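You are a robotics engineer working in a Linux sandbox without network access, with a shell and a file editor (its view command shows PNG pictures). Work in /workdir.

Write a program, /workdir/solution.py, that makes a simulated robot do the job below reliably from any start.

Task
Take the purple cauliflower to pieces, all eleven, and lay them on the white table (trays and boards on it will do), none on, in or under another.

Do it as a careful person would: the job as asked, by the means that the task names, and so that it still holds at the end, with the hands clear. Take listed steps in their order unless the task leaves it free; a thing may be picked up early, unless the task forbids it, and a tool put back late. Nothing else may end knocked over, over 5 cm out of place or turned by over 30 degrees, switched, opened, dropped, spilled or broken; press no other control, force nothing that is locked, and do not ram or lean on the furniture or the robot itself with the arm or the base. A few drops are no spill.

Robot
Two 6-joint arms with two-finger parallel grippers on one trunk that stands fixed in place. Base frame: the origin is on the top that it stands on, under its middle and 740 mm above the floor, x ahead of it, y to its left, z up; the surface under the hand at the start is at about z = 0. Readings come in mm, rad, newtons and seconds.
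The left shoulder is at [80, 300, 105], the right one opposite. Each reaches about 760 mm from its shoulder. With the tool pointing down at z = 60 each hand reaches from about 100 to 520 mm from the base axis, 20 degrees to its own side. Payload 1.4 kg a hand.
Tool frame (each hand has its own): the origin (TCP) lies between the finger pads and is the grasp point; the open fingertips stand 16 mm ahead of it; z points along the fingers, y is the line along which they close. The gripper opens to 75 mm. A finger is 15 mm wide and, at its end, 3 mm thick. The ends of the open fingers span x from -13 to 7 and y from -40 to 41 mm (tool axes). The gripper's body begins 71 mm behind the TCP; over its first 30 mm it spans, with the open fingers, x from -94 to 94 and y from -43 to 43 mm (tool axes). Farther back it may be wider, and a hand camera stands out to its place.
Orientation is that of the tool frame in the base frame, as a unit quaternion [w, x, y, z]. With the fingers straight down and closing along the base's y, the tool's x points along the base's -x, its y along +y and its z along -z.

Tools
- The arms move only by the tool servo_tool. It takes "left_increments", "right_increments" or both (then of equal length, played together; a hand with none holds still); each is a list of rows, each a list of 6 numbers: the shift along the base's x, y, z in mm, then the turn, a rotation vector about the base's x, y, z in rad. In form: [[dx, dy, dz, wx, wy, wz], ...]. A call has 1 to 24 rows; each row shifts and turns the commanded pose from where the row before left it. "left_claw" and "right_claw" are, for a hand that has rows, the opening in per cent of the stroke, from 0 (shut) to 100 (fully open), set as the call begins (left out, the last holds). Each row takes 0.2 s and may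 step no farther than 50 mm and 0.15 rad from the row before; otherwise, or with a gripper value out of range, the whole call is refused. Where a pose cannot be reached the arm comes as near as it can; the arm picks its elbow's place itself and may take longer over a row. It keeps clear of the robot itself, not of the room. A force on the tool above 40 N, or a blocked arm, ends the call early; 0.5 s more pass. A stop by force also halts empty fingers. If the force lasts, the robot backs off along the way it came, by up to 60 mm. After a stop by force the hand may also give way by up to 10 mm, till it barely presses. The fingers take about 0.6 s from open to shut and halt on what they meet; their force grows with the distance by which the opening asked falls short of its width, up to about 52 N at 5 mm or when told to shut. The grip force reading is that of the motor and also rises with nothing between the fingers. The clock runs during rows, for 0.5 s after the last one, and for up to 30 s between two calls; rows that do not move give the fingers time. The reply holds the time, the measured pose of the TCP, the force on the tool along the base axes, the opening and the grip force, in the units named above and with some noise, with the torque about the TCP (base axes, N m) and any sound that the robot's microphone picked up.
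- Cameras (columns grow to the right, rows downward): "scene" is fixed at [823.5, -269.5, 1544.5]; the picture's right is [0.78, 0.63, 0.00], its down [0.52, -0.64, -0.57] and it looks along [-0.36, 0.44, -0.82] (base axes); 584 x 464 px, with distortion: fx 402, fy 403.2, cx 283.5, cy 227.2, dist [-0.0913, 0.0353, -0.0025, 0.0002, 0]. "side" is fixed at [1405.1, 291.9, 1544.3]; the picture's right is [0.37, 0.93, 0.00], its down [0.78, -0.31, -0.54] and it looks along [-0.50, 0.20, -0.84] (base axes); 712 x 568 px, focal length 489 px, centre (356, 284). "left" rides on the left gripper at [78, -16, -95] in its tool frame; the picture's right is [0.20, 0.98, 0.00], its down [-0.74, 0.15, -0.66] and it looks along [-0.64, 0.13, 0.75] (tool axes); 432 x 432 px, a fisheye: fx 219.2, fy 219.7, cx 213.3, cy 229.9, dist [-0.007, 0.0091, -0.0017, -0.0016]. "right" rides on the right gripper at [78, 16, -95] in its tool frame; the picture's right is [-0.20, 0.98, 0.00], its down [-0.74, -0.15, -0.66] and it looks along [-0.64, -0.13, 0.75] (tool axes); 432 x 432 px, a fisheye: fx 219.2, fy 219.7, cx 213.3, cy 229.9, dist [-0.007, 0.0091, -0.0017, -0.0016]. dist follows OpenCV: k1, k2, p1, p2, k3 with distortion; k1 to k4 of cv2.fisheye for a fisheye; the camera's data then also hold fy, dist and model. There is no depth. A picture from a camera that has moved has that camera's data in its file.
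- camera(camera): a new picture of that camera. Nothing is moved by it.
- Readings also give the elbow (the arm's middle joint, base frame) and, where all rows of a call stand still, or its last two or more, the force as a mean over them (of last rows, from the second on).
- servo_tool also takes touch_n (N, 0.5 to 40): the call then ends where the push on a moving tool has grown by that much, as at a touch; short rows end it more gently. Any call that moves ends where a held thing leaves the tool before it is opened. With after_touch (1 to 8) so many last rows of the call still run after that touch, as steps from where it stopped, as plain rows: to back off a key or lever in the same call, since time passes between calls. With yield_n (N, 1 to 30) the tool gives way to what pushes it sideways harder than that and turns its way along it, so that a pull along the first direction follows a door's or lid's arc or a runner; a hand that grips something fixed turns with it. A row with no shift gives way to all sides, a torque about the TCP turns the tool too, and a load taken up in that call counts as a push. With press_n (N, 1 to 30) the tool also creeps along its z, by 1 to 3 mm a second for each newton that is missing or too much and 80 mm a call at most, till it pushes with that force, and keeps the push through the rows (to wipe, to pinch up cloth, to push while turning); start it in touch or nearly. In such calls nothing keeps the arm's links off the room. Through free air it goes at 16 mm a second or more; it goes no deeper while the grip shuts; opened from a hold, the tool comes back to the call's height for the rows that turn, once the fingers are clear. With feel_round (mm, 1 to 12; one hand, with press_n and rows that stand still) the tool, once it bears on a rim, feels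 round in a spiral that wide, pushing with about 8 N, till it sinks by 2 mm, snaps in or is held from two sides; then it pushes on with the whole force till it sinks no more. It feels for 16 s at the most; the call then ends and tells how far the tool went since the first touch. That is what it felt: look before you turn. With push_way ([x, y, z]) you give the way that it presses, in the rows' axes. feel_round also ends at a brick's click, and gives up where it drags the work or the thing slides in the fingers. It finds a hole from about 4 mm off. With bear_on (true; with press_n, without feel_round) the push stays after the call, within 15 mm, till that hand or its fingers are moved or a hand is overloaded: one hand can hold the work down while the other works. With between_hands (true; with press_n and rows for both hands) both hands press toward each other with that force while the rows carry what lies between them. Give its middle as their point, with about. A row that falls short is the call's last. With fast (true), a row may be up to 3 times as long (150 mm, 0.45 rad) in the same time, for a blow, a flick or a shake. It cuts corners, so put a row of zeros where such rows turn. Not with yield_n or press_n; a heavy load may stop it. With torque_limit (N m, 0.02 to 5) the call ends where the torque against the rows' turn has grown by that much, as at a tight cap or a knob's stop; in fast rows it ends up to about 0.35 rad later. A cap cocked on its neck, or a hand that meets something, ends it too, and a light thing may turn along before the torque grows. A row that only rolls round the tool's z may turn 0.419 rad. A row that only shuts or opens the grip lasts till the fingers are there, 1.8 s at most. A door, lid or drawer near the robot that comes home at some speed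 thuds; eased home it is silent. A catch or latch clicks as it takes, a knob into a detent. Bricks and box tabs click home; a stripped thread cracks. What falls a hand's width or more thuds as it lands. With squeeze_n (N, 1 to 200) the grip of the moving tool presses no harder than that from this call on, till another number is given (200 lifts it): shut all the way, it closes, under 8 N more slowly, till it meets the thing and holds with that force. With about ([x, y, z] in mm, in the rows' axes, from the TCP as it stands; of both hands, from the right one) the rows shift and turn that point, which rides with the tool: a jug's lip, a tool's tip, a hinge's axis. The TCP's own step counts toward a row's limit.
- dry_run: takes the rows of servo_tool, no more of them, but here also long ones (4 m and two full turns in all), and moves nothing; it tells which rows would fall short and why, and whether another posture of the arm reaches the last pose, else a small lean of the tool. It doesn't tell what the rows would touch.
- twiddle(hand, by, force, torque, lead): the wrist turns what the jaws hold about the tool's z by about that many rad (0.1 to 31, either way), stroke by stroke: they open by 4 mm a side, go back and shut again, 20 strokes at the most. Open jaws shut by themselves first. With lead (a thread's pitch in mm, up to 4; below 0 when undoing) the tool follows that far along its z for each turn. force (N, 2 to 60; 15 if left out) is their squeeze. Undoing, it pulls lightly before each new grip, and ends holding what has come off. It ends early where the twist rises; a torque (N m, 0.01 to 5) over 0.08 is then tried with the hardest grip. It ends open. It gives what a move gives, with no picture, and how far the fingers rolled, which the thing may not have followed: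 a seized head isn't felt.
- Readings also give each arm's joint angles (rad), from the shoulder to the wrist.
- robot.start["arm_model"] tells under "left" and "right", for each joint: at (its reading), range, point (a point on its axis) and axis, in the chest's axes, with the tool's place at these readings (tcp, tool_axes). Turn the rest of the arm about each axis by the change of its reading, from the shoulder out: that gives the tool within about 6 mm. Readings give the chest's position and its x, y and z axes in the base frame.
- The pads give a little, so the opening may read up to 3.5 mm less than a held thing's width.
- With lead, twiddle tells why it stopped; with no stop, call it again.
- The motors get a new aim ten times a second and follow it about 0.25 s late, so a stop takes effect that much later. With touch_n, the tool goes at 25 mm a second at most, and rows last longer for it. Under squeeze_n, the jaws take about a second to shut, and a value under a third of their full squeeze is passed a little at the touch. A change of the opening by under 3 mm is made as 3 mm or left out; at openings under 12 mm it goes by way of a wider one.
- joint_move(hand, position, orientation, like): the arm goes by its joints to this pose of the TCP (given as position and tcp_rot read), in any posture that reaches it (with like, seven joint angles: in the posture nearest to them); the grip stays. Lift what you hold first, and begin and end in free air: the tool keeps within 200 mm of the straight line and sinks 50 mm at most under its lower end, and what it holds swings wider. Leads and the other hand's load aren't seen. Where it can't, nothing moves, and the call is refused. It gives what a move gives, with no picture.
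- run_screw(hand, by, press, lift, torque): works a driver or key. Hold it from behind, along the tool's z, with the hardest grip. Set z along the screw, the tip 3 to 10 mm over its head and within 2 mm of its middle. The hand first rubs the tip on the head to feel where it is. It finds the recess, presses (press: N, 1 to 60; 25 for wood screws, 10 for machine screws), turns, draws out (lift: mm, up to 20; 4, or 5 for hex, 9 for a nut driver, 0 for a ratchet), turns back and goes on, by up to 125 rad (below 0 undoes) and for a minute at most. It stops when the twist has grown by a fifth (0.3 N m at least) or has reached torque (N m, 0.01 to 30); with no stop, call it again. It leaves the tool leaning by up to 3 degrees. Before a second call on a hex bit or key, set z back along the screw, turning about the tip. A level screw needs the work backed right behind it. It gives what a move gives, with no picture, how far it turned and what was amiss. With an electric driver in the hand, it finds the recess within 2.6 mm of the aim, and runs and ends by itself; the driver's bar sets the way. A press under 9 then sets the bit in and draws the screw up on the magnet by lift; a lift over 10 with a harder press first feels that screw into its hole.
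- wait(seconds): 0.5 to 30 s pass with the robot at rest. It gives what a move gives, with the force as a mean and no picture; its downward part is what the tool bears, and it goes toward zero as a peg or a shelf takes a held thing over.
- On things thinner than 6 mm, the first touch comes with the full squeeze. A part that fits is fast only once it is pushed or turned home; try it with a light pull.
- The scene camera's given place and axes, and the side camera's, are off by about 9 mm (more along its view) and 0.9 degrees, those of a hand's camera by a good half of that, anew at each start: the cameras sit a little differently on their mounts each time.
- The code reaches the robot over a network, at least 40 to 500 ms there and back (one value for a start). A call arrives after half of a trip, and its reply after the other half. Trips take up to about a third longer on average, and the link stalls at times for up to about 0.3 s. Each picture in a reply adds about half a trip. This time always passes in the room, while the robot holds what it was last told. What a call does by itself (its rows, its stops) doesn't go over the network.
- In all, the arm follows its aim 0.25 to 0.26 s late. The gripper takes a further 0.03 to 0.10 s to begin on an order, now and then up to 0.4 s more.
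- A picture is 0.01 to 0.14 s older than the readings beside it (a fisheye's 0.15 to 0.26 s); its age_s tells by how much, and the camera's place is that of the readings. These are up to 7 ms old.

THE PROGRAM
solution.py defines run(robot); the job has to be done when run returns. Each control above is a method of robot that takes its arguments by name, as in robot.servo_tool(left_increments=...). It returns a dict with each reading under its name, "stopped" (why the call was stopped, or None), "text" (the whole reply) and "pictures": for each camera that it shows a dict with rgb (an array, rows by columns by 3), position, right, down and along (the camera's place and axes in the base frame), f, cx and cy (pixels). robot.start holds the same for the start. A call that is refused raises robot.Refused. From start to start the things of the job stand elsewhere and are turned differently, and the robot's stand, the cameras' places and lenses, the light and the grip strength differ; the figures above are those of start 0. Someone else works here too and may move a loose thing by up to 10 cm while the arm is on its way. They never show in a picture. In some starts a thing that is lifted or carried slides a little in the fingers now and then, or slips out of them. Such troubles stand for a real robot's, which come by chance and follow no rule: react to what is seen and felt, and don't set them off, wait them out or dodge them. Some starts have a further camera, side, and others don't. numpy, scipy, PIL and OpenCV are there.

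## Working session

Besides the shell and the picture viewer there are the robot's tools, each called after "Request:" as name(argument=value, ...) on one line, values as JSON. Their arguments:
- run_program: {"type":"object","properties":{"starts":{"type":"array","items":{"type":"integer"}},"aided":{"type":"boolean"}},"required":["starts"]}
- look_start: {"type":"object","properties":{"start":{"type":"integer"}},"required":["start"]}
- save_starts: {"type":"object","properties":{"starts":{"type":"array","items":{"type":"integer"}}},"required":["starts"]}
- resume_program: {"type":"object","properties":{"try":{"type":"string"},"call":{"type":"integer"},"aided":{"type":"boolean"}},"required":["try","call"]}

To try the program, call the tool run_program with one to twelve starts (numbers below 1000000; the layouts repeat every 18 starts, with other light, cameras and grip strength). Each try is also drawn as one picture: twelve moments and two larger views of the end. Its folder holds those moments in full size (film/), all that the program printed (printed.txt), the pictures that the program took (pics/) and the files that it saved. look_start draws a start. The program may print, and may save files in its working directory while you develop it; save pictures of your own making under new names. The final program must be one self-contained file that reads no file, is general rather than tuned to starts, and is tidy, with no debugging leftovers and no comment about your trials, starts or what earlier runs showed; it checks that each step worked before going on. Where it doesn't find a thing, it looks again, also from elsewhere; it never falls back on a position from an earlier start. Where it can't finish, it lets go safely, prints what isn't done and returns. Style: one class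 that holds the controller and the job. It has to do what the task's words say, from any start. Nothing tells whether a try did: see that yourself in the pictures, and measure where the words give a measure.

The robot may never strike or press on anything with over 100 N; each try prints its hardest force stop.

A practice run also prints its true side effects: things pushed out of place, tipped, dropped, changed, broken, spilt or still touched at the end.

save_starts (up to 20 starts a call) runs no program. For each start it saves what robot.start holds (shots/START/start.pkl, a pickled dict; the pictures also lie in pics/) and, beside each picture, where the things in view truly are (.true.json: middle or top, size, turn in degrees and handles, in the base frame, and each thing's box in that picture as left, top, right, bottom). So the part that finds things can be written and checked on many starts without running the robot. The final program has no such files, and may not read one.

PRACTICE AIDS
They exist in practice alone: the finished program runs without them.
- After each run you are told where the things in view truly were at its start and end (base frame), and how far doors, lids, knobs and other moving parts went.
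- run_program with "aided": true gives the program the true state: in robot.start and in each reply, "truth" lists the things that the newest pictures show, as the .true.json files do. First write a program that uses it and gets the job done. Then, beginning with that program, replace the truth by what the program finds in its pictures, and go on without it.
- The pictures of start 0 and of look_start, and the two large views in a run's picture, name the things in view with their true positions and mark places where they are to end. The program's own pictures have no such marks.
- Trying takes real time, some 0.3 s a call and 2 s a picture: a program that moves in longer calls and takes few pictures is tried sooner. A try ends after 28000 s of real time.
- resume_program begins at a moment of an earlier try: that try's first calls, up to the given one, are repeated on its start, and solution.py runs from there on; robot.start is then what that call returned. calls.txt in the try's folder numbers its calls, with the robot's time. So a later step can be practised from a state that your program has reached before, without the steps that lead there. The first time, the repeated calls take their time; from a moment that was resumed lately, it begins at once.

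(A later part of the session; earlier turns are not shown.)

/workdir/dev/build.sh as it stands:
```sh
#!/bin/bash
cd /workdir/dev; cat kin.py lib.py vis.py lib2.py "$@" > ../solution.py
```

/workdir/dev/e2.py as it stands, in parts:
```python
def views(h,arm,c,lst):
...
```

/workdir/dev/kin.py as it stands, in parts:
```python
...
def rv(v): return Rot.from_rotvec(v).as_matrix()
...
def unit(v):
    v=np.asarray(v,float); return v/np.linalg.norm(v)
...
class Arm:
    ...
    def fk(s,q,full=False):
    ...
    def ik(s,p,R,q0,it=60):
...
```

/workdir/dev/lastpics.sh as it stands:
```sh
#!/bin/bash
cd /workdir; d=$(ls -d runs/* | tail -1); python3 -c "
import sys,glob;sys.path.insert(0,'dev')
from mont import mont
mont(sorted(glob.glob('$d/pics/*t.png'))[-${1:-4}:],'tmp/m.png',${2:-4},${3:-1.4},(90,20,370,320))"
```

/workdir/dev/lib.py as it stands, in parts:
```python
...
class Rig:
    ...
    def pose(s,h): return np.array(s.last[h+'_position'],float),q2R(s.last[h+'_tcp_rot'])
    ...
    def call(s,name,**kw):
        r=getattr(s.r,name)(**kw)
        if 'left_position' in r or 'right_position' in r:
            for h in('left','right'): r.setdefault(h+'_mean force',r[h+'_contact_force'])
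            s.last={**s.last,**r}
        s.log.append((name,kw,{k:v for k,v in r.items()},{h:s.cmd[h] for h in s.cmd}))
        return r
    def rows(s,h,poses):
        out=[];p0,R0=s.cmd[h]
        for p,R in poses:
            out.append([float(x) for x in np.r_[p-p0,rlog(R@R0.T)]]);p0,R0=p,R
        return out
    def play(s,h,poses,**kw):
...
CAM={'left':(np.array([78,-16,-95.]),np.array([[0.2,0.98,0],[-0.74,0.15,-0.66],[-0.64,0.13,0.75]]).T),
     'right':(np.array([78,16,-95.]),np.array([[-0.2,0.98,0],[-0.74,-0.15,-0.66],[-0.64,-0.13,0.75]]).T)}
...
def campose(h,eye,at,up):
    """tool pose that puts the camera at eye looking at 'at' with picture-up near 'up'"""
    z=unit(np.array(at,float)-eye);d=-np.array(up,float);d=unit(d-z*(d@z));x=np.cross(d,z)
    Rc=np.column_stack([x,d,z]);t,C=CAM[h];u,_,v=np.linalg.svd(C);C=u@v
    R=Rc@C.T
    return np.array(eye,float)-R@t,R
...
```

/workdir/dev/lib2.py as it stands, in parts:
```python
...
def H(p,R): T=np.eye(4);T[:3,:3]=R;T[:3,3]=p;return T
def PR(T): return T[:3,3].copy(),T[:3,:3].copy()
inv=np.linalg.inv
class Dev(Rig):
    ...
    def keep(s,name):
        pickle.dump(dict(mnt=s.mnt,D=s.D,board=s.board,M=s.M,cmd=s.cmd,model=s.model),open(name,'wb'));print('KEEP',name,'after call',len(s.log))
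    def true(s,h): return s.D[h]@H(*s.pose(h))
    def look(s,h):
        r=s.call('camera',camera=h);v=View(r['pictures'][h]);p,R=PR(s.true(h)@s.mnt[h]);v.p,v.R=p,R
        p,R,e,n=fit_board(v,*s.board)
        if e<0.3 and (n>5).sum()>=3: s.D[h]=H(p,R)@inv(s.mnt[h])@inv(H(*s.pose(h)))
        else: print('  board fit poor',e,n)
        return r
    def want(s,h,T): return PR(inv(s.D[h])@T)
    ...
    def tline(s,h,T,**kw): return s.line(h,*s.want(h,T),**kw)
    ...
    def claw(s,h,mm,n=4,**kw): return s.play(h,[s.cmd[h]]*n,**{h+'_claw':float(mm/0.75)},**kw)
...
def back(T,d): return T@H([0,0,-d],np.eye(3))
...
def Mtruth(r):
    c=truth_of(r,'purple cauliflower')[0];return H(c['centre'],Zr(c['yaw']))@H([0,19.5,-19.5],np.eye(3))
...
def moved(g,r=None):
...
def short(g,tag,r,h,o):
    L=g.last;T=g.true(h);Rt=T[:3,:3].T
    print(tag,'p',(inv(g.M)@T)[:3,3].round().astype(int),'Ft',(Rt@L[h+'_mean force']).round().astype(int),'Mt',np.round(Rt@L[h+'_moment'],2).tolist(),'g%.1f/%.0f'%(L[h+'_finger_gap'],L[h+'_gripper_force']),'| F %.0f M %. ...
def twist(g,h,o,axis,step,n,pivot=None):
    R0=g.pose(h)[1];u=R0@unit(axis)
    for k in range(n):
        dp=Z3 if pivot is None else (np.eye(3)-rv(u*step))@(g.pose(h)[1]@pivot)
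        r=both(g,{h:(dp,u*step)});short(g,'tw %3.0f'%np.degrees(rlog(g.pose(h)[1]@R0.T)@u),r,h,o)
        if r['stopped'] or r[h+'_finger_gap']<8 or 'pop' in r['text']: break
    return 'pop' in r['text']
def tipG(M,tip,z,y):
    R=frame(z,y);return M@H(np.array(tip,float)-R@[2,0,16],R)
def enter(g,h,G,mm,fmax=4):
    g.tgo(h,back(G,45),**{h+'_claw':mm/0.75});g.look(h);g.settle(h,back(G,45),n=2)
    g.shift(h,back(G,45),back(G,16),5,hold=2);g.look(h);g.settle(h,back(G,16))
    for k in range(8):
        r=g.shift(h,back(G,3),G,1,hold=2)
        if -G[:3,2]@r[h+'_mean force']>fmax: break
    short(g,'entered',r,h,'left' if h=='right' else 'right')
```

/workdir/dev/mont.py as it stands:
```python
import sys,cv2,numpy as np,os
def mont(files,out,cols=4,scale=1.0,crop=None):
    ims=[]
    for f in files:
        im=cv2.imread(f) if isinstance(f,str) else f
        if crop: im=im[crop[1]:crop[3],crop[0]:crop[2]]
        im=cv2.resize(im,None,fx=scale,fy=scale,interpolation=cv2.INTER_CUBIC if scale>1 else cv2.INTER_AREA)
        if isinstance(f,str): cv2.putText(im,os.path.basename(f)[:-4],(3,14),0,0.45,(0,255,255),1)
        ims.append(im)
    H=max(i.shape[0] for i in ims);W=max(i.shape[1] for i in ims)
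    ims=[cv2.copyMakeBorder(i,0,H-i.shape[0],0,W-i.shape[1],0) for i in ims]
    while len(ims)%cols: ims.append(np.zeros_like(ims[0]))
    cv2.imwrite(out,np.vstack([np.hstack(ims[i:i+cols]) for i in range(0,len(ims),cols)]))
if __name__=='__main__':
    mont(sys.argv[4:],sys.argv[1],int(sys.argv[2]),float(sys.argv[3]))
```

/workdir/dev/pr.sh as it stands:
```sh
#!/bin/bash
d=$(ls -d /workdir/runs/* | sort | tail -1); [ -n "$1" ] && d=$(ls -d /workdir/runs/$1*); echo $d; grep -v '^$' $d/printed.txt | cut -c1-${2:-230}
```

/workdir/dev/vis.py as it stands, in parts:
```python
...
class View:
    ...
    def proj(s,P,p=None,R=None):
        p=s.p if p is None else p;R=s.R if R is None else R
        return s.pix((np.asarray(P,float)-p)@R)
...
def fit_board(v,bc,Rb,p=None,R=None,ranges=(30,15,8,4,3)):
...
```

Request:
resume_program(try="023_start2", call=89, aided=true)

```text
start 2: the program ran to its end; ended at 120 s after 24 calls; force stops 0; side effects: cf core is still touched; picture: runs/025_start2/film.png
truly, at the start (base frame, mm): white table top [345.0, -31.0, 0.0], turned 90.0 degrees; purple cauliflower middle [202.0, -36.0, 31.0], turned 114.0 degrees; purple floret middle [177.0, 21.0, 30.0], turned 114.0 degrees; purple floret middle [183.0, 11.0, 55.0], turned 114.0 degrees; purple floret middle [193.0, -13.0, 71.0], turned 114.0 degrees; purple floret middle [213.0, 0.0, 56.0], turned 114.0 degrees; purple floret middle [228.0, 3.0, 32.0], turned 114.0 degrees; purple floret middle [210.0, -35.0, 67.0], turned 114.0 degrees; purple floret middle [234.0, -23.0, 38.0], turned 114.0 degrees; purple floret middle [213.0, -52.0, 55.0], turned 114.0 degrees; purple floret middle [231.0, -44.0, 35.0], turned 114.0 degrees; yellow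 parts board middle [210.0, -9.0, 6.0], turned -66.0 degrees; crank knob middle [305.0, -250.0, -222.0], turned 90.0 degrees; grinding ring middle [310.0, 195.0, -231.0], turned -90.0 degrees; green hopper middle [395.0, -140.0, -220.0], turned -90.0 degrees; bearing wheel middle [220.0, 195.0, -233.0], turned -90.0 degrees
truly, at the end (base frame, mm): white table top [345.0, -31.0, 0.0], turned 90.0 degrees; purple cauliflower middle [199.0, -18.0, 32.0], turned 119.0 degrees; purple floret middle [169.0, 36.0, 31.0], turned 119.0 degrees; purple floret middle [340.0, 188.0, 27.0], turned 179.0 degrees; purple floret middle [196.0, 37.0, 33.0], turned 119.0 degrees; purple floret middle [98.0, -34.0, 28.0], turned 102.0 degrees; purple floret middle [207.0, 19.0, 56.0], turned 119.0 degrees; purple floret middle [222.0, 22.0, 32.0], turned 119.0 degrees; purple floret middle [207.0, -16.0, 68.0], turned 119.0 degrees; purple floret middle [230.0, -3.0, 38.0], turned 119.0 degrees; purple floret middle [212.0, -34.0, 55.0], turned 119.0 degrees; purple floret middle [228.0, -24.0, 35.0], turned 119.0 degrees; yellow parts board middle [210.0, -9.0, 6.0], turned -66.0 degrees; catch drawer middle [235.0, 30.0, -222.0], turned -90.0 degrees; hopper lid middle [305.0, -85.0, -229.0], turned -90.0 degrees; crank middle [210.0, -166.0, -228.0], turned -90.0 degrees
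```

```bash
cd /workdir; dev/pr.sh "" 200; dev/lastpics.sh
```

```text
/workdir/runs/025_start2
entered p [109 -16  62] Ft [ 0  0 -1] Mt [-0.01, 0.08, -0.04] g46.0/0 | F 1 M 0.06 g21.2 
closed p [109 -17  60] Ft [-1  0  0] Mt [0.02, 0.01, -0.01] g0.0/8 | F 0 M 0.04 g21.2 
KEEP /workdir/dev/s2_A.pkl after call 22
tw   0 p [109 -17  60] Ft [-1  0  0] Mt [0.02, 0.05, -0.01] g0.0/9 | F 0 M 0.03 g21.2 
   core [  0. -20.  20.] 119.0 1 10 odd: [([112, -243, 14], 179.0, 47), ([35, 77, 16], 102.0, 112)]
```

View /workdir/tmp/m.png

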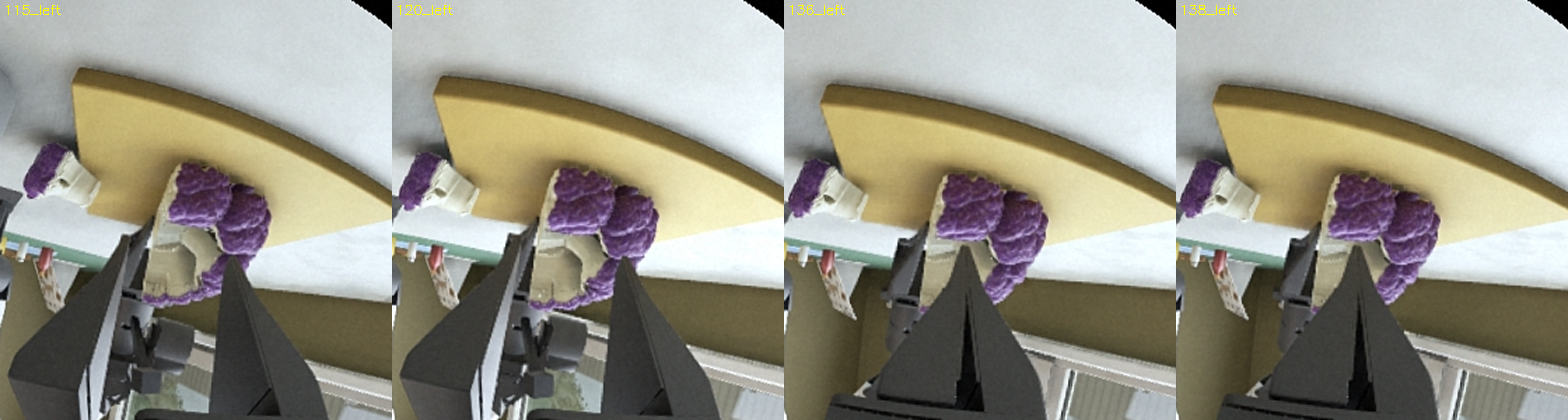

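```bash
cd /workdir; cat > dev/e13.py <<'EOF'
def run(robot):
    g=Dev(robot,'/workdir/dev/s2_pry.pkl');h='left';o='right'
    g.tline(h,back(g.true(h),50),hold=1);r=g.look(h);M=g.M=Mtruth(r)
    for z in([-0.75,0,-0.66],[-0.6,0,-0.8],[-0.5,0,-0.87]):
        G=tipG(M,[64,-19,17],z,[0,-1,0])
        r=robot.dry_run(left_increments=g.rows(h,[g.want(h,back(G,45)),g.want(h,G)]));print(r['text'],list(r.keys()))
        print(np.degrees(g.arm[h].ik(*g.want(h,G),g.arm[h].at)[0]))
    G=tipG(M,[66,-19,15],[-0.5,0,-0.87],[0,-1,0])
    enter(g,h,G,46)
    r=g.claw(h,0,8,squeeze_n=27);short(g,'closed',r,h,o);g.look(h)
    g.keep('/workdir/dev/s2_A.pkl')
    twist(g,h,o,[0,0,1],0.07,14)
    moved(g,g.call('camera',camera='left'))
    print('\n'*2500)
EOF
dev/build.sh e13.py
```

```text
(no output)
```

Request:
resume_program(try="023_start2", call=89, aided=true)

```text
start 2: the program ran to its end; ended at 127 s after 27 calls; force stops 0; side effects: cf core is still touched; floret p1 is still touched; picture: runs/026_start2/film.png
truly, at the start (base frame, mm): white table top [345.0, -31.0, 0.0], turned 90.0 degrees; purple cauliflower middle [202.0, -36.0, 31.0], turned 114.0 degrees; purple floret middle [177.0, 21.0, 30.0], turned 114.0 degrees; purple floret middle [183.0, 11.0, 55.0], turned 114.0 degrees; purple floret middle [193.0, -13.0, 71.0], turned 114.0 degrees; purple floret middle [213.0, 0.0, 56.0], turned 114.0 degrees; purple floret middle [228.0, 3.0, 32.0], turned 114.0 degrees; purple floret middle [210.0, -35.0, 67.0], turned 114.0 degrees; purple floret middle [234.0, -23.0, 38.0], turned 114.0 degrees; purple floret middle [213.0, -52.0, 55.0], turned 114.0 degrees; purple floret middle [231.0, -44.0, 35.0], turned 114.0 degrees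; yellow parts board middle [210.0, -9.0, 6.0], turned -66.0 degrees; crank knob middle [305.0, -250.0, -222.0], turned 90.0 degrees; grinding ring middle [310.0, 195.0, -231.0], turned -90.0 degrees; green hopper middle [395.0, -140.0, -220.0], turned -90.0 degrees; bearing wheel middle [220.0, 195.0, -233.0], turned -90.0 degrees
truly, at the end (base frame, mm): white table top [345.0, -31.0, 0.0], turned 90.0 degrees; purple cauliflower middle [205.0, -17.0, 32.0], turned 115.0 degrees; purple floret middle [180.0, 40.0, 30.0], turned 115.0 degrees; purple floret middle [340.0, 188.0, 27.0], turned 179.0 degrees; purple floret middle [207.0, 39.0, 33.0], turned 115.0 degrees; purple floret middle [97.0, -34.0, 27.0], turned 102.0 degrees; purple floret middle [216.0, 19.0, 56.0], turned 115.0 degrees; purple floret middle [231.0, 22.0, 32.0], turned 115.0 degrees; purple floret middle [213.0, -16.0, 67.0], turned 115.0 degrees; purple floret middle [237.0, -4.0, 38.0], turned 115.0 degrees; purple floret middle [217.0, -33.0, 55.0], turned 115.0 degrees; purple floret middle [234.0, -25.0, 35.0], turned 115.0 degrees; yellow parts board middle [210.0, -9.0, 6.0], turned -66.0 degrees; catch drawer middle [235.0, 30.0, -222.0], turned -90.0 degrees; hopper lid middle [305.0, -85.0, -229.0], turned -90.0 degrees; crank middle [210.0, -166.0, -228.0], turned -90.0 degrees
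```

```bash
cd /workdir; dev/pr.sh "" 400; dev/lastpics.sh
```

```text
/workdir/runs/026_start2
left hand would fall short: row 2 (row 2: the arm would meet the robot's body; short by 24.0 mm and 0.0 rad; no clear posture reaches the last pose from here; it does with the tool turned by [0.087, 0.192, -0.14] rad about the base axes) ['stopped', 'text', 'left hand would fall short', 'truth', 'pictures']
[ 68.9 -31.1 156.7   8.8  91.8   7.6]
every row is in reach ['stopped', 'text', 'every row is in reach', 'truth', 'pictures']
[ 67.4 -20.4 144.9  21.6  89.4   6.6]
every row is in reach ['stopped', 'text', 'every row is in reach', 'truth', 'pictures']
[ 66.8 -13.8 137.8  29.   88.3   5.9]
entered p [ 80 -19  44] Ft [ 0  0 -4] Mt [-0.06, -0.0, -0.01] g46.0/0 | F 1 M 0.10 g21.2 
closed p [ 79 -19  42] Ft [ 0 -1 -4] Mt [-0.23, -0.01, -0.0] g22.0/23 | F 1 M 0.17 g21.0 
KEEP /workdir/dev/s2_A.pkl after call 12
tw   2 p [ 80 -20  42] Ft [ 0 -1 -5] Mt [-0.17, -0.02, -0.2] g21.6/26 | F 1 M 0.33 g21.0 
tw   5 p [ 80 -22  42] Ft [ 0 -1 -5] Mt [-0.28, 0.0, -0.27] g21.2/25 | F 1 M 0.40 g21.0 
tw  10 p [ 79 -22  43] Ft [-1 -1 -4] Mt [-0.31, 0.08, -0.24] g21.4/25 | F 1 M 0.37 g21.0 
tw  15 p [ 78 -22  43] Ft [ 0  0 -3] Mt [-0.35, 0.04, -0.07] g21.6/26 | F 1 M 0.32 g21.0 
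tw  19 p [ 78 -22  44] Ft [-1 -1 -3] Mt [-0.3, -0.03, -0.09] g21.6/26 | F 1 M 0.32 g21.0 
tw  22 p [ 78 -22  44] Ft [-1  0 -2] Mt [-0.21, 0.03, -0.31] g21.6/26 | F 0 M 0.36 g21.0 
tw  25 p [ 77 -23  44] Ft [-1  0 -4] Mt [-0.29, 0.03, -0.36] g21.6/26 | F 1 M 0.54 g21.2 
tw  29 p [ 77 -23  44] Ft [-2  0 -4] Mt [-0.22, 0.03, -0.36] g21.6/26 | F 1 M 0.44 g21.2 
tw  34 p [ 76 -22  44] Ft [-2  0 -4] Mt [-0.27, 0.03, -0.29] g21.6/26 | F 1 M 0.41 g21.2 
tw  39 p [ 75 -22  44] Ft [-1  1 -3] Mt [-0.16, 0.05, -0.13] g21.2/24 | F 1 M 0.28 g21.2 
tw  44 p [ 65 -13  48] Ft [-3  0 -3] Mt [-0.01, -0.05, -0.0] g0.0/43 | F 1 M 0.10 g21.2 stopped in row 4 (left hand): the held thing left the tool; 
   core [ -2. -25.  20.] 115.0 0 10 odd: [([112, -243, 14], 179.0, 47), ([35, 77, 14], 102.0, 111)]
```

View /workdir/tmp/m.png

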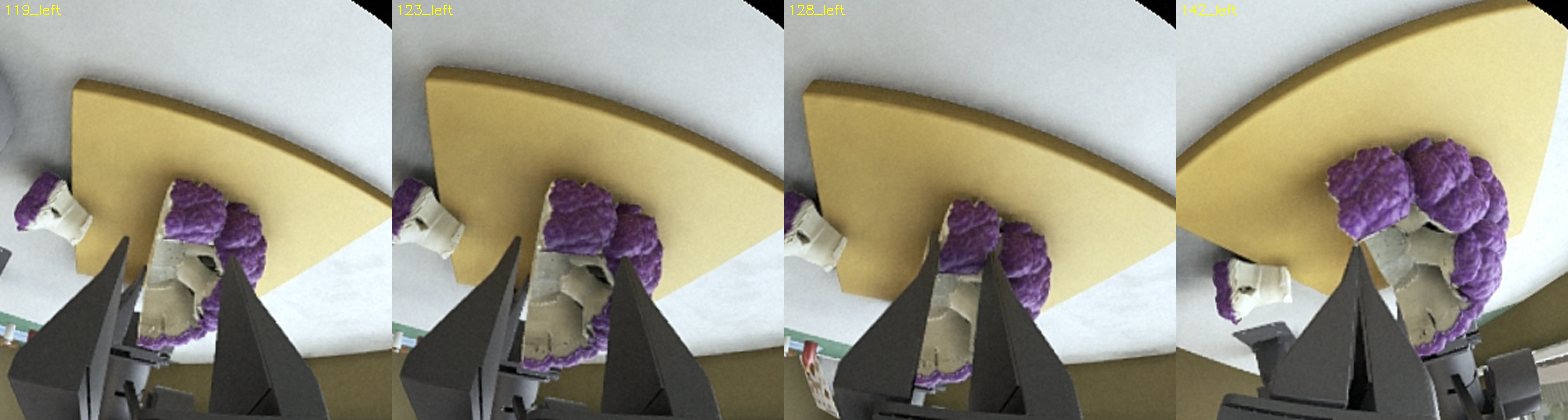

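```bash
cd /workdir/dev; time python3 st1.py
```

```text
real	0m6.781s
user	0m6.866s
sys	0m0.088s
```

View /workdir/tmp/m.png

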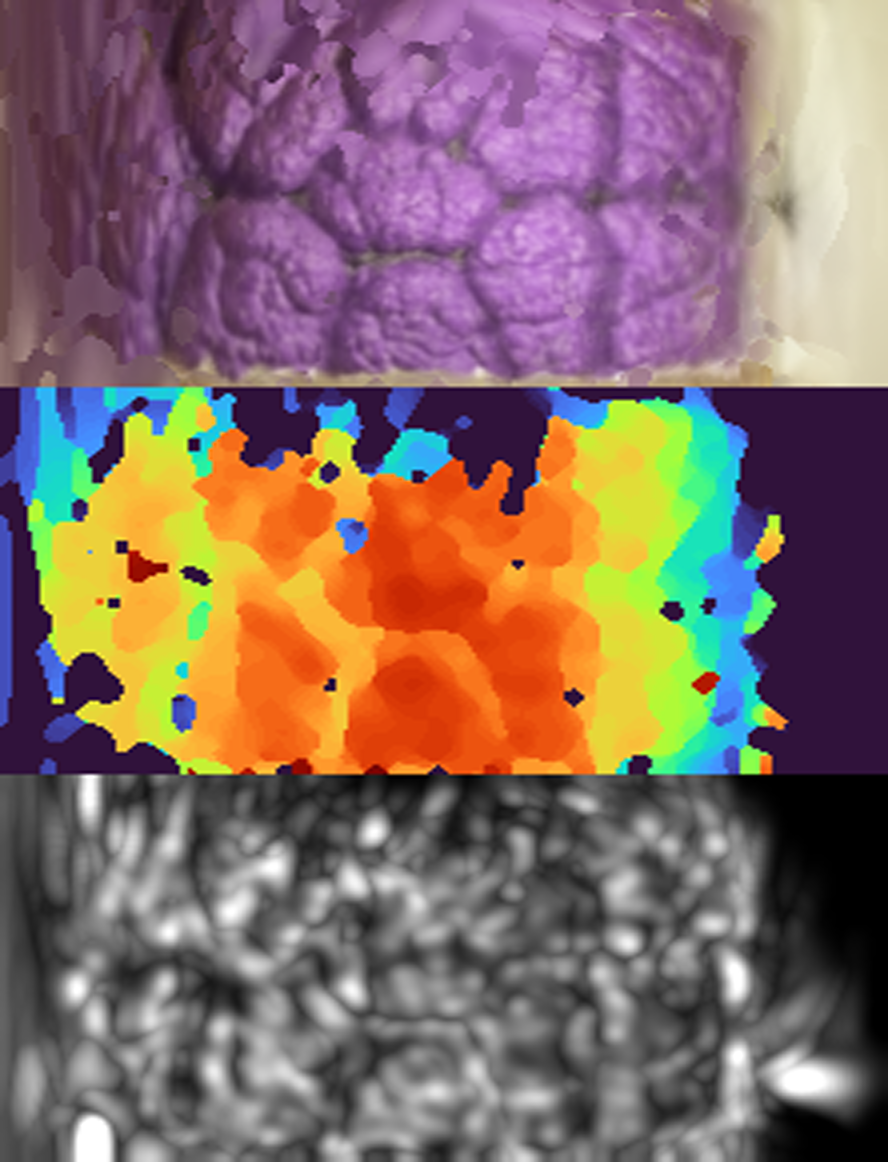

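```bash
cd /workdir; cat > dev/geo.py <<'EOF'
def hand_points(gap,h):
    poly=np.array([(7,16),(-3,16),(-21,-4),(-40,-25),(-60,-38),(-95,-54),(-95,-68),(-45,-64),(11,-60),(11,-32),(11,-5),(-10,-25),(-30,-45)],float)
    th=np.interp(-poly[:,1],[-16,8,42,70],[3,5,28,15]);P=[]
    for s in(-1,1):
        P+=[np.c_[poly[:,0],np.full(len(poly),s*gap/2),poly[:,1]],np.c_[poly[:,0],s*(gap/2+th),poly[:,1]]]
    P.append(np.array([(x,y,z) for x in(-75,-32,10) for y in(-50,0,50) for z in(-82,-65)],float))
    a=np.linspace(0,2*np.pi,8,endpoint=False)
    for z in(-100,-135,-170,-205): P.append(np.c_[-44.5+36*np.cos(a),36*np.sin(a),np.full(8,z)])
    cy=CAM[h][0][1]
    P.append(np.array([(10,0,-110),(35,cy/3,-108),(58,cy*0.7,-105)]+[(80+x,cy+y,-100+z) for x in(-13,13) for y in(-13,13) for z in(-13,13)],float))
    return np.vstack(P)
EOF
cat > dev/e14.py <<'EOF'
def clear(g,h,q,HP):
    p,R,P,A=g.arm[h].fk(q,True);W=HP@R.T+p
    m=(inv(g.M)@np.c_[W,np.ones(len(W))].T).T[:,:3]
    d=np.linalg.norm(m-np.c_[np.clip(m[:,0],-10,20),np.zeros(len(m))-15,np.zeros(len(m))+10],axis=1)-72
    b=g.arm[h].pt[0]
    return min(W[:,2].min()-20,d.min(),(np.hypot(W[:,0]-10,W[:,1])-65).min(),(np.linalg.norm(W-np.c_[np.tile(b[:2],(len(W),1)),np.clip(W[:,2],0,300)],axis=1)-95).min(),P[3:,2].min()-60,380-np.abs(W[:,1]).max()+60)
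def run(robot):
    g=Dev(robot);M=g.M;c=(M@[15,-25,25,1])[:3];out=[];rng=np.random.default_rng(1)
    for h in('left','right'):
        a=g.arm[h];HP=hand_points(75,h);cand=[]
        N=150
        for i in range(N):
            z=0.15+0.85*(i+0.5)/N;az=i*2.39996;u=np.array([np.cos(az)*np.sqrt(1-z*z),np.sin(az)*np.sqrt(1-z*z),z])
            if (M[:3,:3].T@u)[1]>0.5 and i%3: continue
            best=None
            for d in(135,160):
              for roll in range(-180,180,20):
                for off in (15,30):
                    eye=c+u*d;up=rv(u*np.radians(roll))@unit(np.array([0,0,1.])-u*u[2])
                    p,R=campose(h,eye,c-up*d*np.tan(np.radians(off)),up)
                    if (HP@R.T+p)[:,2].min()<38: continue
                    q,e=a.ik(p,R,a.at,it=25)
                    if e>1 or clear(g,h,q,HP)<18: continue
                    cost=np.abs(q-a.at).sum()+off*0.03
                    if best is None or cost<best[0]: best=(cost,q,u)
              if best: break
            if best: cand.append(best)
        print(h,len(cand))
        sel=[]
        for cnd in sorted(cand,key=lambda x:x[2][2]):
            if all(np.linalg.norm(cnd[2]-s[2])>0.24 for s in sel): sel.append(cnd)
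        q=g.q(h);n=0
        while sel:
            sel.sort(key=lambda s:np.abs(s[1]-q).sum());s=sel.pop(0)
            def ok(q0,q1): return all(clear(g,h,q0+(q1-q0)*t,HP)>10 for t in np.linspace(0,1,12))
            path=None
            if ok(q,s[1]): path=[s[1]]
            else:
                for k in range(60):
                    v=(q+s[1])/2+rng.normal(0,0.25,6)+[0,-0.1,-0.2,0,0,0];v=np.clip(v,a.rng[:,0]+0.05,a.rng[:,1]-0.05)
                    if ok(q,v) and ok(v,s[1]): path=[v,s[1]];break
            if not path: continue
            ps=[];q0=q
            for v in path:
                m=int(np.abs(v-q0).max()/0.06)+1;ps+=[a.fk(q0+(v-q0)*k/m) for k in range(1,m+1)];q0=v
            sub=ps[::max(1,len(ps)//20)]+ps[-1:]
            if 'short' in robot.dry_run(**{h+'_increments':g.rows(h,sub[-24:])})['text']: continue
            g.play(h,ps+ps[-1:]*3);q=s[1]
            r=g.look(h);out.append((h,r['pictures'][h],g.true(h)@g.mnt[h],H(*g.pose(h))));n+=1
        print(h,'views',n)
        for k in range(200):
            v=(q+a.at)/2+rng.normal(0,0.25 if k else 0,6);v=np.clip(v,a.rng[:,0]+0.05,a.rng[:,1]-0.05)
            if ok(q,v) and ok(v,a.at): break
        ps=[];q0=q
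        for v in (v,a.at):
            m=int(np.abs(v-q0).max()/0.06)+1;ps+=[a.fk(q0+(v-q0)*k/m) for k in range(1,m+1)];q0=v
        g.play(h,ps)
    pickle.dump((out,g.board,robot.start['truth']),open('views.pkl','wb'))
    print('\n'*2500)
EOF
dev/build.sh geo.py e14.py
```

```text
(no output)
```

Request:
run_program(starts=[12,0,8], aided=true)

```text
start 12: the program crashed; ended at 0 s after 0 calls; force stops 0; side effects: none; picture: runs/027_start12/film.png
truly, at the start (base frame, mm): white table top [331.0, 45.0, 0.0], turned -180.0 degrees; purple cauliflower middle [360.0, -97.0, 31.0], turned -171.0 degrees; purple floret middle [299.0, -107.0, 30.0], turned -171.0 degrees; purple floret middle [310.0, -104.0, 55.0], turned -171.0 degrees; purple floret middle [307.0, -81.0, 33.0], turned -171.0 degrees; purple floret middle [335.0, -101.0, 71.0], turned -171.0 degrees; purple floret middle [328.0, -78.0, 56.0], turned -171.0 degrees; purple floret middle [330.0, -62.0, 32.0], turned -171.0 degrees; purple floret middle [361.0, -90.0, 67.0], turned -171.0 degrees; purple floret middle [356.0, -63.0, 38.0], turned -171.0 degrees; purple floret middle [379.0, -91.0, 55.0], turned -171.0 degrees; purple floret middle [376.0, -72.0, 35.0], turned -171.0 degrees; yellow parts board middle [337.0, -83.0, 6.0], turned 9.0 degrees; green hopper middle [440.0, 95.0, -220.0], turned 0.0 degrees; crank middle [466.0, -90.0, -228.0], turned 0.0 degrees; catch drawer middle [270.0, -65.0, -222.0], turned 0.0 degrees
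truly, at the end (base frame, mm): white table top [331.0, 45.0, 0.0], turned -180.0 degrees; purple cauliflower middle [360.0, -97.0, 31.0], turned -171.0 degrees; purple floret middle [299.0, -107.0, 30.0], turned -171.0 degrees; purple floret middle [310.0, -104.0, 55.0], turned -171.0 degrees; purple floret middle [307.0, -81.0, 33.0], turned -171.0 degrees; purple floret middle [335.0, -101.0, 71.0], turned -171.0 degrees; purple floret middle [328.0, -78.0, 56.0], turned -171.0 degrees; purple floret middle [330.0, -62.0, 32.0], turned -171.0 degrees; purple floret middle [361.0, -90.0, 67.0], turned -171.0 degrees; purple floret middle [356.0, -63.0, 38.0], turned -171.0 degrees; purple floret middle [379.0, -91.0, 55.0], turned -171.0 degrees; purple floret middle [376.0, -72.0, 35.0], turned -171.0 degrees; yellow parts board middle [337.0, -83.0, 6.0], turned 9.0 degrees; green hopper middle [440.0, 95.0, -220.0], turned 0.0 degrees; crank middle [466.0, -90.0, -228.0], turned 0.0 degrees; catch drawer middle [270.0, -65.0, -222.0], turned 0.0 degrees
left 0
left views 0
Traceback (most recent call last):
  File "solution.py", line 366, in run
    if ok(q,v) and ok(v,a.at): break
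       ^^
UnboundLocalError: cannot access local variable 'ok' where it is not associated with a value

start 0: the program crashed; ended at 0 s after 0 calls; force stops 0; side effects: none; picture: runs/027_start0/film.png
truly, at the start (base frame, mm): white table top [468.0, -45.0, 0.0], turned 0.0 degrees; purple cauliflower middle [436.0, 103.0, 31.0], turned 4.0 degrees; purple floret middle [498.0, 108.0, 30.0], turned 4.0 degrees; purple floret middle [487.0, 105.0, 55.0], turned 4.0 degrees; purple floret middle [488.0, 82.0, 33.0], turned 4.0 degrees; purple floret middle [461.0, 104.0, 71.0], turned 4.0 degrees; purple floret middle [467.0, 81.0, 56.0], turned 4.0 degrees; purple floret middle [464.0, 65.0, 32.0], turned 4.0 degrees; purple floret middle [435.0, 95.0, 67.0], turned 4.0 degrees; purple floret middle [438.0, 69.0, 38.0], turned 4.0 degrees; purple floret middle [417.0, 98.0, 55.0], turned 4.0 degrees; purple floret middle [419.0, 80.0, 35.0], turned 4.0 degrees; yellow parts board middle [458.0, 87.0, 6.0], turned -176.0 degrees
truly, at the end (base frame, mm): white table top [468.0, -45.0, 0.0], turned 0.0 degrees; purple cauliflower middle [436.0, 103.0, 31.0], turned 4.0 degrees; purple floret middle [498.0, 108.0, 30.0], turned 4.0 degrees; purple floret middle [487.0, 105.0, 55.0], turned 4.0 degrees; purple floret middle [488.0, 82.0, 33.0], turned 4.0 degrees; purple floret middle [461.0, 104.0, 71.0], turned 4.0 degrees; purple floret middle [467.0, 81.0, 56.0], turned 4.0 degrees; purple floret middle [464.0, 65.0, 32.0], turned 4.0 degrees; purple floret middle [435.0, 95.0, 67.0], turned 4.0 degrees; purple floret middle [438.0, 69.0, 38.0], turned 4.0 degrees; purple floret middle [417.0, 98.0, 55.0], turned 4.0 degrees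; purple floret middle [419.0, 80.0, 35.0], turned 4.0 degrees; yellow parts board middle [458.0, 87.0, 6.0], turned -176.0 degrees
left 0
left views 0
Traceback (most recent call last):
  File "solution.py", line 366, in run
    if ok(q,v) and ok(v,a.at): break
       ^^
UnboundLocalError: cannot access local variable 'ok' where it is not associated with a value

start 8: the program crashed; ended at 0 s after 0 calls; force stops 0; side effects: none; picture: runs/027_start8/film.png
truly, at the start (base frame, mm): white table top [345.0, -131.0, 0.0], turned 90.0 degrees; purple cauliflower middle [199.0, -155.0, 31.0], turned 91.0 degrees; purple floret middle [198.0, -93.0, 30.0], turned 91.0 degrees; purple floret middle [199.0, -104.0, 55.0], turned 91.0 degrees; purple floret middle [199.0, -130.0, 71.0], turned 91.0 degrees; purple floret middle [238.0, -129.0, 32.0], turned 91.0 degrees; purple floret middle [207.0, -157.0, 67.0], turned 91.0 degrees; purple floret middle [233.0, -155.0, 38.0], turned 91.0 degrees; purple floret middle [203.0, -174.0, 55.0], turned 91.0 degrees; purple floret middle [222.0, -174.0, 35.0], turned 91.0 degrees; yellow parts board middle [217.0, -134.0, 6.0], turned -89.0 degrees; crank knob middle [305.0, -350.0, -222.0], turned 90.0 degrees; green hopper middle [395.0, -240.0, -220.0], turned -90.0 degrees; blue parts board middle [305.0, -265.0, -244.0], turned -90.0 degrees; hopper lid middle [305.0, -185.0, -229.0], turned -90.0 degrees; crank middle [210.0, -266.0, -228.0], turned -90.0 degrees
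truly, at the end (base frame, mm): white table top [345.0, -131.0, 0.0], turned 90.0 degrees; purple cauliflower middle [199.0, -155.0, 31.0], turned 91.0 degrees; purple floret middle [198.0, -93.0, 30.0], turned 91.0 degrees; purple floret middle [199.0, -104.0, 55.0], turned 91.0 degrees; purple floret middle [199.0, -130.0, 71.0], turned 91.0 degrees; purple floret middle [238.0, -129.0, 32.0], turned 91.0 degrees; purple floret middle [207.0, -157.0, 67.0], turned 91.0 degrees; purple floret middle [233.0, -155.0, 38.0], turned 91.0 degrees; purple floret middle [203.0, -174.0, 55.0], turned 91.0 degrees; purple floret middle [222.0, -174.0, 35.0], turned 91.0 degrees; yellow parts board middle [217.0, -134.0, 6.0], turned -89.0 degrees; crank knob middle [305.0, -350.0, -222.0], turned 90.0 degrees; green hopper middle [395.0, -240.0, -220.0], turned -90.0 degrees; blue parts board middle [305.0, -265.0, -244.0], turned -90.0 degrees; hopper lid middle [305.0, -185.0, -229.0], turned -90.0 degrees; crank middle [210.0, -266.0, -228.0], turned -90.0 degrees
left 0
left views 0
Traceback (most recent call last):
  File "solution.py", line 366, in run
    if ok(q,v) and ok(v,a.at): break
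       ^^
UnboundLocalError: cannot access local variable 'ok' where it is not associated with a value
```

```bash
cd /workdir; cat > dev/fake.py <<'EOF'
import pickle,json
class Fake:
    def __init__(s,n):
        s.start=pickle.load(open('/workdir/shots/%d/start.pkl'%n,'rb'))
        s.start['truth']=json.load(open('/workdir/shots/%d/pics/000_scene.true.json'%n))['things']
EOF
cat > tmp/t.py <<'EOF'
exec(open('solution.py').read());exec(open('dev/fake.py').read())
g=Dev(Fake(12));a=g.arm['left'];print(a.pt,a.ax,a.at);print(clear(g,'left',a.at,hand_points(75,'left')))
EOF
python3 tmp/t.py
```

```text
[[ 60.  300.   64.1]
 [ 80.  299.8 105. ]
 [190.4 298.6 344.9]
 [442.3 295.8 356.9]
 [481.5 295.4 282.7]
 [441.9 295.5 247.6]] [[ 0.  0. -1.]
 [ 0.  1.  0.]
 [ 0.  1.  0.]
 [ 0.  1.  0.]
 [ 1. -0. -0.]
 [ 0.  0.  1.]] [0.  0.4 1.3 1.4 1.6 0. ]
80.36797536741449
```

```bash
cd /workdir; sed -i 's/for d in(135,160)/for d in(135,165)/; s/for off in (15,30)/for off in (32,42)/; s/clear(g,h,q,HP)<18/clear(g,h,q,HP)<14/; s/clear(g,h,q0+(q1-q0)\*t,HP)>10/clear(g,h,q0+(q1-q0)*t,HP)>9/' dev/e14.py; dev/build.sh geo.py e14.py; cat > tmp/t.py <<'EOF'
exec(open('solution.py').read().replace("        q=g.q(h);n=0","        print(len(sel),[(M[:3,:3].T@s[2]).round(1).tolist() for s in sel]);continue").replace("print('\\n'*2500)","").replace("pickle.dump((out","print(len(out));(lambda *a:0)((out"));exec(open('dev/fake.py').read())
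run(Fake(12))
EOF
time python3 tmp/t.py; rm -f views.pkl
```

```text
left 67
24 [[0.6, -0.8, 0.2], [1.0, 0.0, 0.2], [0.1, -1.0, 0.2], [0.8, -0.5, 0.2], [-0.4, -0.9, 0.2], [0.3, -0.8, 0.4], [0.9, -0.2, 0.4], [-0.2, -0.9, 0.5], [0.6, -0.7, 0.5], [-0.6, -0.6, 0.5], [0.9, 0.1, 0.5], [-0.2, -0.7, 0.6], [0.4, -0.6, 0.7], [-0.6, -0.5, 0.7], [0.7, -0.0, 0.7], [0.1, -0.7, 0.7], [0.6, -0.4, 0.7], [0.7, 0.2, 0.7], [-0.2, -0.5, 0.8], [0.3, -0.4, 0.9], [-0.4, -0.3, 0.9], [0.5, -0.0, 0.9], [-0.1, -0.3, 1.0], [0.1, 0.0, 1.0]]
right 63
23 [[1.0, 0.0, 0.2], [0.8, -0.5, 0.2], [0.9, 0.4, 0.2], [0.3, 0.9, 0.2], [0.9, -0.2, 0.4], [0.7, 0.5, 0.5], [0.6, -0.7, 0.5], [0.0, 0.9, 0.5], [0.9, 0.1, 0.5], [0.6, 0.4, 0.7], [0.4, -0.6, 0.7], [0.7, -0.0, 0.7], [0.4, 0.6, 0.7], [0.6, -0.4, 0.7], [-0.2, 0.7, 0.7], [0.5, 0.2, 0.8], [0.3, -0.4, 0.9], [0.1, 0.5, 0.9], [0.5, -0.0, 0.9], [-0.3, 0.4, 0.9], [-0.1, -0.3, 1.0], [0.2, 0.2, 1.0], [-0.2, 0.0, 1.0]]
0
real	0m22.592s
user	0m22.738s
sys	0m0.052s
```

Request:
run_program(starts=[12,0,8], aided=true)

```text
start 12: the program ran to its end; ended at 222 s after 149 calls; force stops 0; side effects: none; picture: runs/028_start12/film.png
truly, at the start (base frame, mm): white table top [331.0, 45.0, 0.0], turned -180.0 degrees; purple cauliflower middle [360.0, -97.0, 31.0], turned -171.0 degrees; purple floret middle [299.0, -107.0, 30.0], turned -171.0 degrees; purple floret middle [310.0, -104.0, 55.0], turned -171.0 degrees; purple floret middle [307.0, -81.0, 33.0], turned -171.0 degrees; purple floret middle [335.0, -101.0, 71.0], turned -171.0 degrees; purple floret middle [328.0, -78.0, 56.0], turned -171.0 degrees; purple floret middle [330.0, -62.0, 32.0], turned -171.0 degrees; purple floret middle [361.0, -90.0, 67.0], turned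 -171.0 degrees; purple floret middle [356.0, -63.0, 38.0], turned -171.0 degrees; purple floret middle [379.0, -91.0, 55.0], turned -171.0 degrees; purple floret middle [376.0, -72.0, 35.0], turned -171.0 degrees; yellow parts board middle [337.0, -83.0, 6.0], turned 9.0 degrees; green hopper middle [440.0, 95.0, -220.0], turned 0.0 degrees; crank middle [466.0, -90.0, -228.0], turned 0.0 degrees; catch drawer middle [270.0, -65.0, -222.0], turned 0.0 degrees
truly, at the end (base frame, mm): white table top [331.0, 45.0, 0.0], turned -180.0 degrees; purple cauliflower middle [360.0, -97.0, 31.0], turned -171.0 degrees; purple floret middle [299.0, -107.0, 30.0], turned -171.0 degrees; purple floret middle [310.0, -104.0, 55.0], turned -171.0 degrees; purple floret middle [307.0, -81.0, 33.0], turned -171.0 degrees; purple floret middle [335.0, -101.0, 71.0], turned -171.0 degrees; purple floret middle [328.0, -78.0, 56.0], turned -171.0 degrees; purple floret middle [330.0, -62.0, 32.0], turned -171.0 degrees; purple floret middle [361.0, -89.0, 67.0], turned -171.0 degrees; purple floret middle [356.0, -63.0, 38.0], turned -171.0 degrees; purple floret middle [379.0, -91.0, 55.0], turned -171.0 degrees; purple floret middle [376.0, -72.0, 35.0], turned -171.0 degrees; yellow parts board middle [337.0, -83.0, 6.0], turned 9.0 degrees; green hopper middle [440.0, 95.0, -220.0], turned 0.0 degrees; crank middle [466.0, -90.0, -228.0], turned 0.0 degrees; catch drawer middle [270.0, -65.0, -222.0], turned 0.0 degrees

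start 0: the program ran to its end; ended at 225 s after 141 calls; force stops 0; side effects: none; picture: runs/028_start0/film.png
truly, at the start (base frame, mm): white table top [468.0, -45.0, 0.0], turned 0.0 degrees; purple cauliflower middle [436.0, 103.0, 31.0], turned 4.0 degrees; purple floret middle [498.0, 108.0, 30.0], turned 4.0 degrees; purple floret middle [487.0, 105.0, 55.0], turned 4.0 degrees; purple floret middle [488.0, 82.0, 33.0], turned 4.0 degrees; purple floret middle [461.0, 104.0, 71.0], turned 4.0 degrees; purple floret middle [467.0, 81.0, 56.0], turned 4.0 degrees; purple floret middle [464.0, 65.0, 32.0], turned 4.0 degrees; purple floret middle [435.0, 95.0, 67.0], turned 4.0 degrees; purple floret middle [438.0, 69.0, 38.0], turned 4.0 degrees; purple floret middle [417.0, 98.0, 55.0], turned 4.0 degrees; purple floret middle [419.0, 80.0, 35.0], turned 4.0 degrees; yellow parts board middle [458.0, 87.0, 6.0], turned -176.0 degrees
truly, at the end (base frame, mm): white table top [468.0, -45.0, 0.0], turned 0.0 degrees; purple cauliflower middle [424.0, 91.0, 31.0], turned -9.0 degrees; purple floret middle [485.0, 81.0, 30.0], turned -9.0 degrees; purple floret middle [474.0, 81.0, 55.0], turned -9.0 degrees; purple floret middle [469.0, 59.0, 33.0], turned -9.0 degrees; purple floret middle [449.0, 87.0, 71.0], turned -9.0 degrees; purple floret middle [448.0, 63.0, 56.0], turned -9.0 degrees; purple floret middle [442.0, 48.0, 32.0], turned -9.0 degrees; purple floret middle [421.0, 84.0, 67.0], turned -9.0 degrees; purple floret middle [418.0, 58.0, 38.0], turned -9.0 degrees; purple floret middle [404.0, 91.0, 55.0], turned -9.0 degrees; purple floret middle [402.0, 73.0, 35.0], turned -9.0 degrees; yellow parts board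 middle [458.0, 87.0, 6.0], turned -176.0 degrees

start 8: the program ran to its end; ended at 221 s after 129 calls; force stops 0; side effects: none; picture: runs/028_start8/film.png
truly, at the start (base frame, mm): white table top [345.0, -131.0, 0.0], turned 90.0 degrees; purple cauliflower middle [199.0, -155.0, 31.0], turned 91.0 degrees; purple floret middle [198.0, -93.0, 30.0], turned 91.0 degrees; purple floret middle [199.0, -104.0, 55.0], turned 91.0 degrees; purple floret middle [199.0, -130.0, 71.0], turned 91.0 degrees; purple floret middle [238.0, -129.0, 32.0], turned 91.0 degrees; purple floret middle [207.0, -157.0, 67.0], turned 91.0 degrees; purple floret middle [233.0, -155.0, 38.0], turned 91.0 degrees; purple floret middle [203.0, -174.0, 55.0], turned 91.0 degrees; purple floret middle [222.0, -174.0, 35.0], turned 91.0 degrees; yellow parts board middle [217.0, -134.0, 6.0], turned -89.0 degrees; crank knob middle [305.0, -350.0, -222.0], turned 90.0 degrees; green hopper middle [395.0, -240.0, -220.0], turned -90.0 degrees; blue parts board middle [305.0, -265.0, -244.0], turned -90.0 degrees; hopper lid middle [305.0, -185.0, -229.0], turned -90.0 degrees; crank middle [210.0, -266.0, -228.0], turned -90.0 degrees
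truly, at the end (base frame, mm): white table top [345.0, -131.0, 0.0], turned 90.0 degrees; purple cauliflower middle [197.0, -153.0, 31.0], turned 89.0 degrees; purple floret middle [199.0, -91.0, 30.0], turned 89.0 degrees; purple floret middle [200.0, -102.0, 55.0], turned 89.0 degrees; purple floret middle [223.0, -104.0, 33.0], turned 89.0 degrees; purple floret middle [199.0, -128.0, 71.0], turned 89.0 degrees; purple floret middle [222.0, -125.0, 56.0], turned 89.0 degrees; purple floret middle [238.0, -129.0, 32.0], turned 89.0 degrees; purple floret middle [205.0, -155.0, 67.0], turned 89.0 degrees; purple floret middle [232.0, -155.0, 38.0], turned 89.0 degrees; purple floret middle [200.0, -173.0, 55.0], turned 89.0 degrees; yellow parts board middle [217.0, -134.0, 6.0], turned -89.0 degrees; crank knob middle [305.0, -350.0, -222.0], turned 90.0 degrees; green hopper middle [395.0, -240.0, -220.0], turned -90.0 degrees; blue parts board middle [305.0, -265.0, -244.0], turned -90.0 degrees; hopper lid middle [305.0, -185.0, -229.0], turned -90.0 degrees
```

```bash
cd /workdir; cat > dev/base.py <<'EOF'
import os
for _f in('kin.py','lib.py','vis.py','lib2.py','geo.py'): exec(open('/workdir/dev/'+_f).read())
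exec(open('/workdir/dev/fake.py').read())
import sys;sys.path.insert(0,'/workdir/dev')
from mont import mont
EOF
cat > dev/st2.py <<'EOF'
exec(open('/workdir/dev/base.py').read())
import json,glob
allv=[];ims=[]
for s in(12,0,8):
    d='/workdir/runs/028_start%d'%s
    out,board,truth=pickle.load(open(d+'/views.pkl','rb'))
    M=H(board[0]+[0,0,6],board[1])@H([-20.6,37.4,0],np.eye(3))
    for i,(h,pic,T,Tr) in enumerate(out):
        v=View(pic);v.p,v.R=PR(T);p,R,e,n=fit_board(v,*board)
        good=e<0.2 and (n>5).sum()>=3
        v.p,v.R=PR(inv(M)@H(p,R));v.good=good;v.s=s;v.h=h;v.i=i;v.n4=n
        allv.append(v.__dict__)
        im=v.rgb[...,::-1].copy()
        for P in([-46,0,0],[85,0,0],[25,-87,0],[25,0,86]):
            cv2.circle(im,tuple(v.proj(np.array(P,float)).round().astype(int).tolist()),3,(0,255,0) if good else (0,0,255),-1)
        c=v.proj(np.array([15,-30,30.])).astype(int);x0=np.clip(c[0]-110,0,212);y0=np.clip(c[1]-90,0,252)
        im=im[y0:y0+180,x0:x0+220].copy();cv2.putText(im,'%d.%d'%(s,i),(3,14),0,0.5,(255,0,0),2);ims.append(im)
pickle.dump(allv,open('/workdir/dev/views_all.pkl','wb'))
print(len(allv),sum(v['good'] for v in allv))
mont(ims,'/workdir/tmp/m.png',13,0.68)
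EOF
python3 dev/st2.py
```

```text
131 75
```

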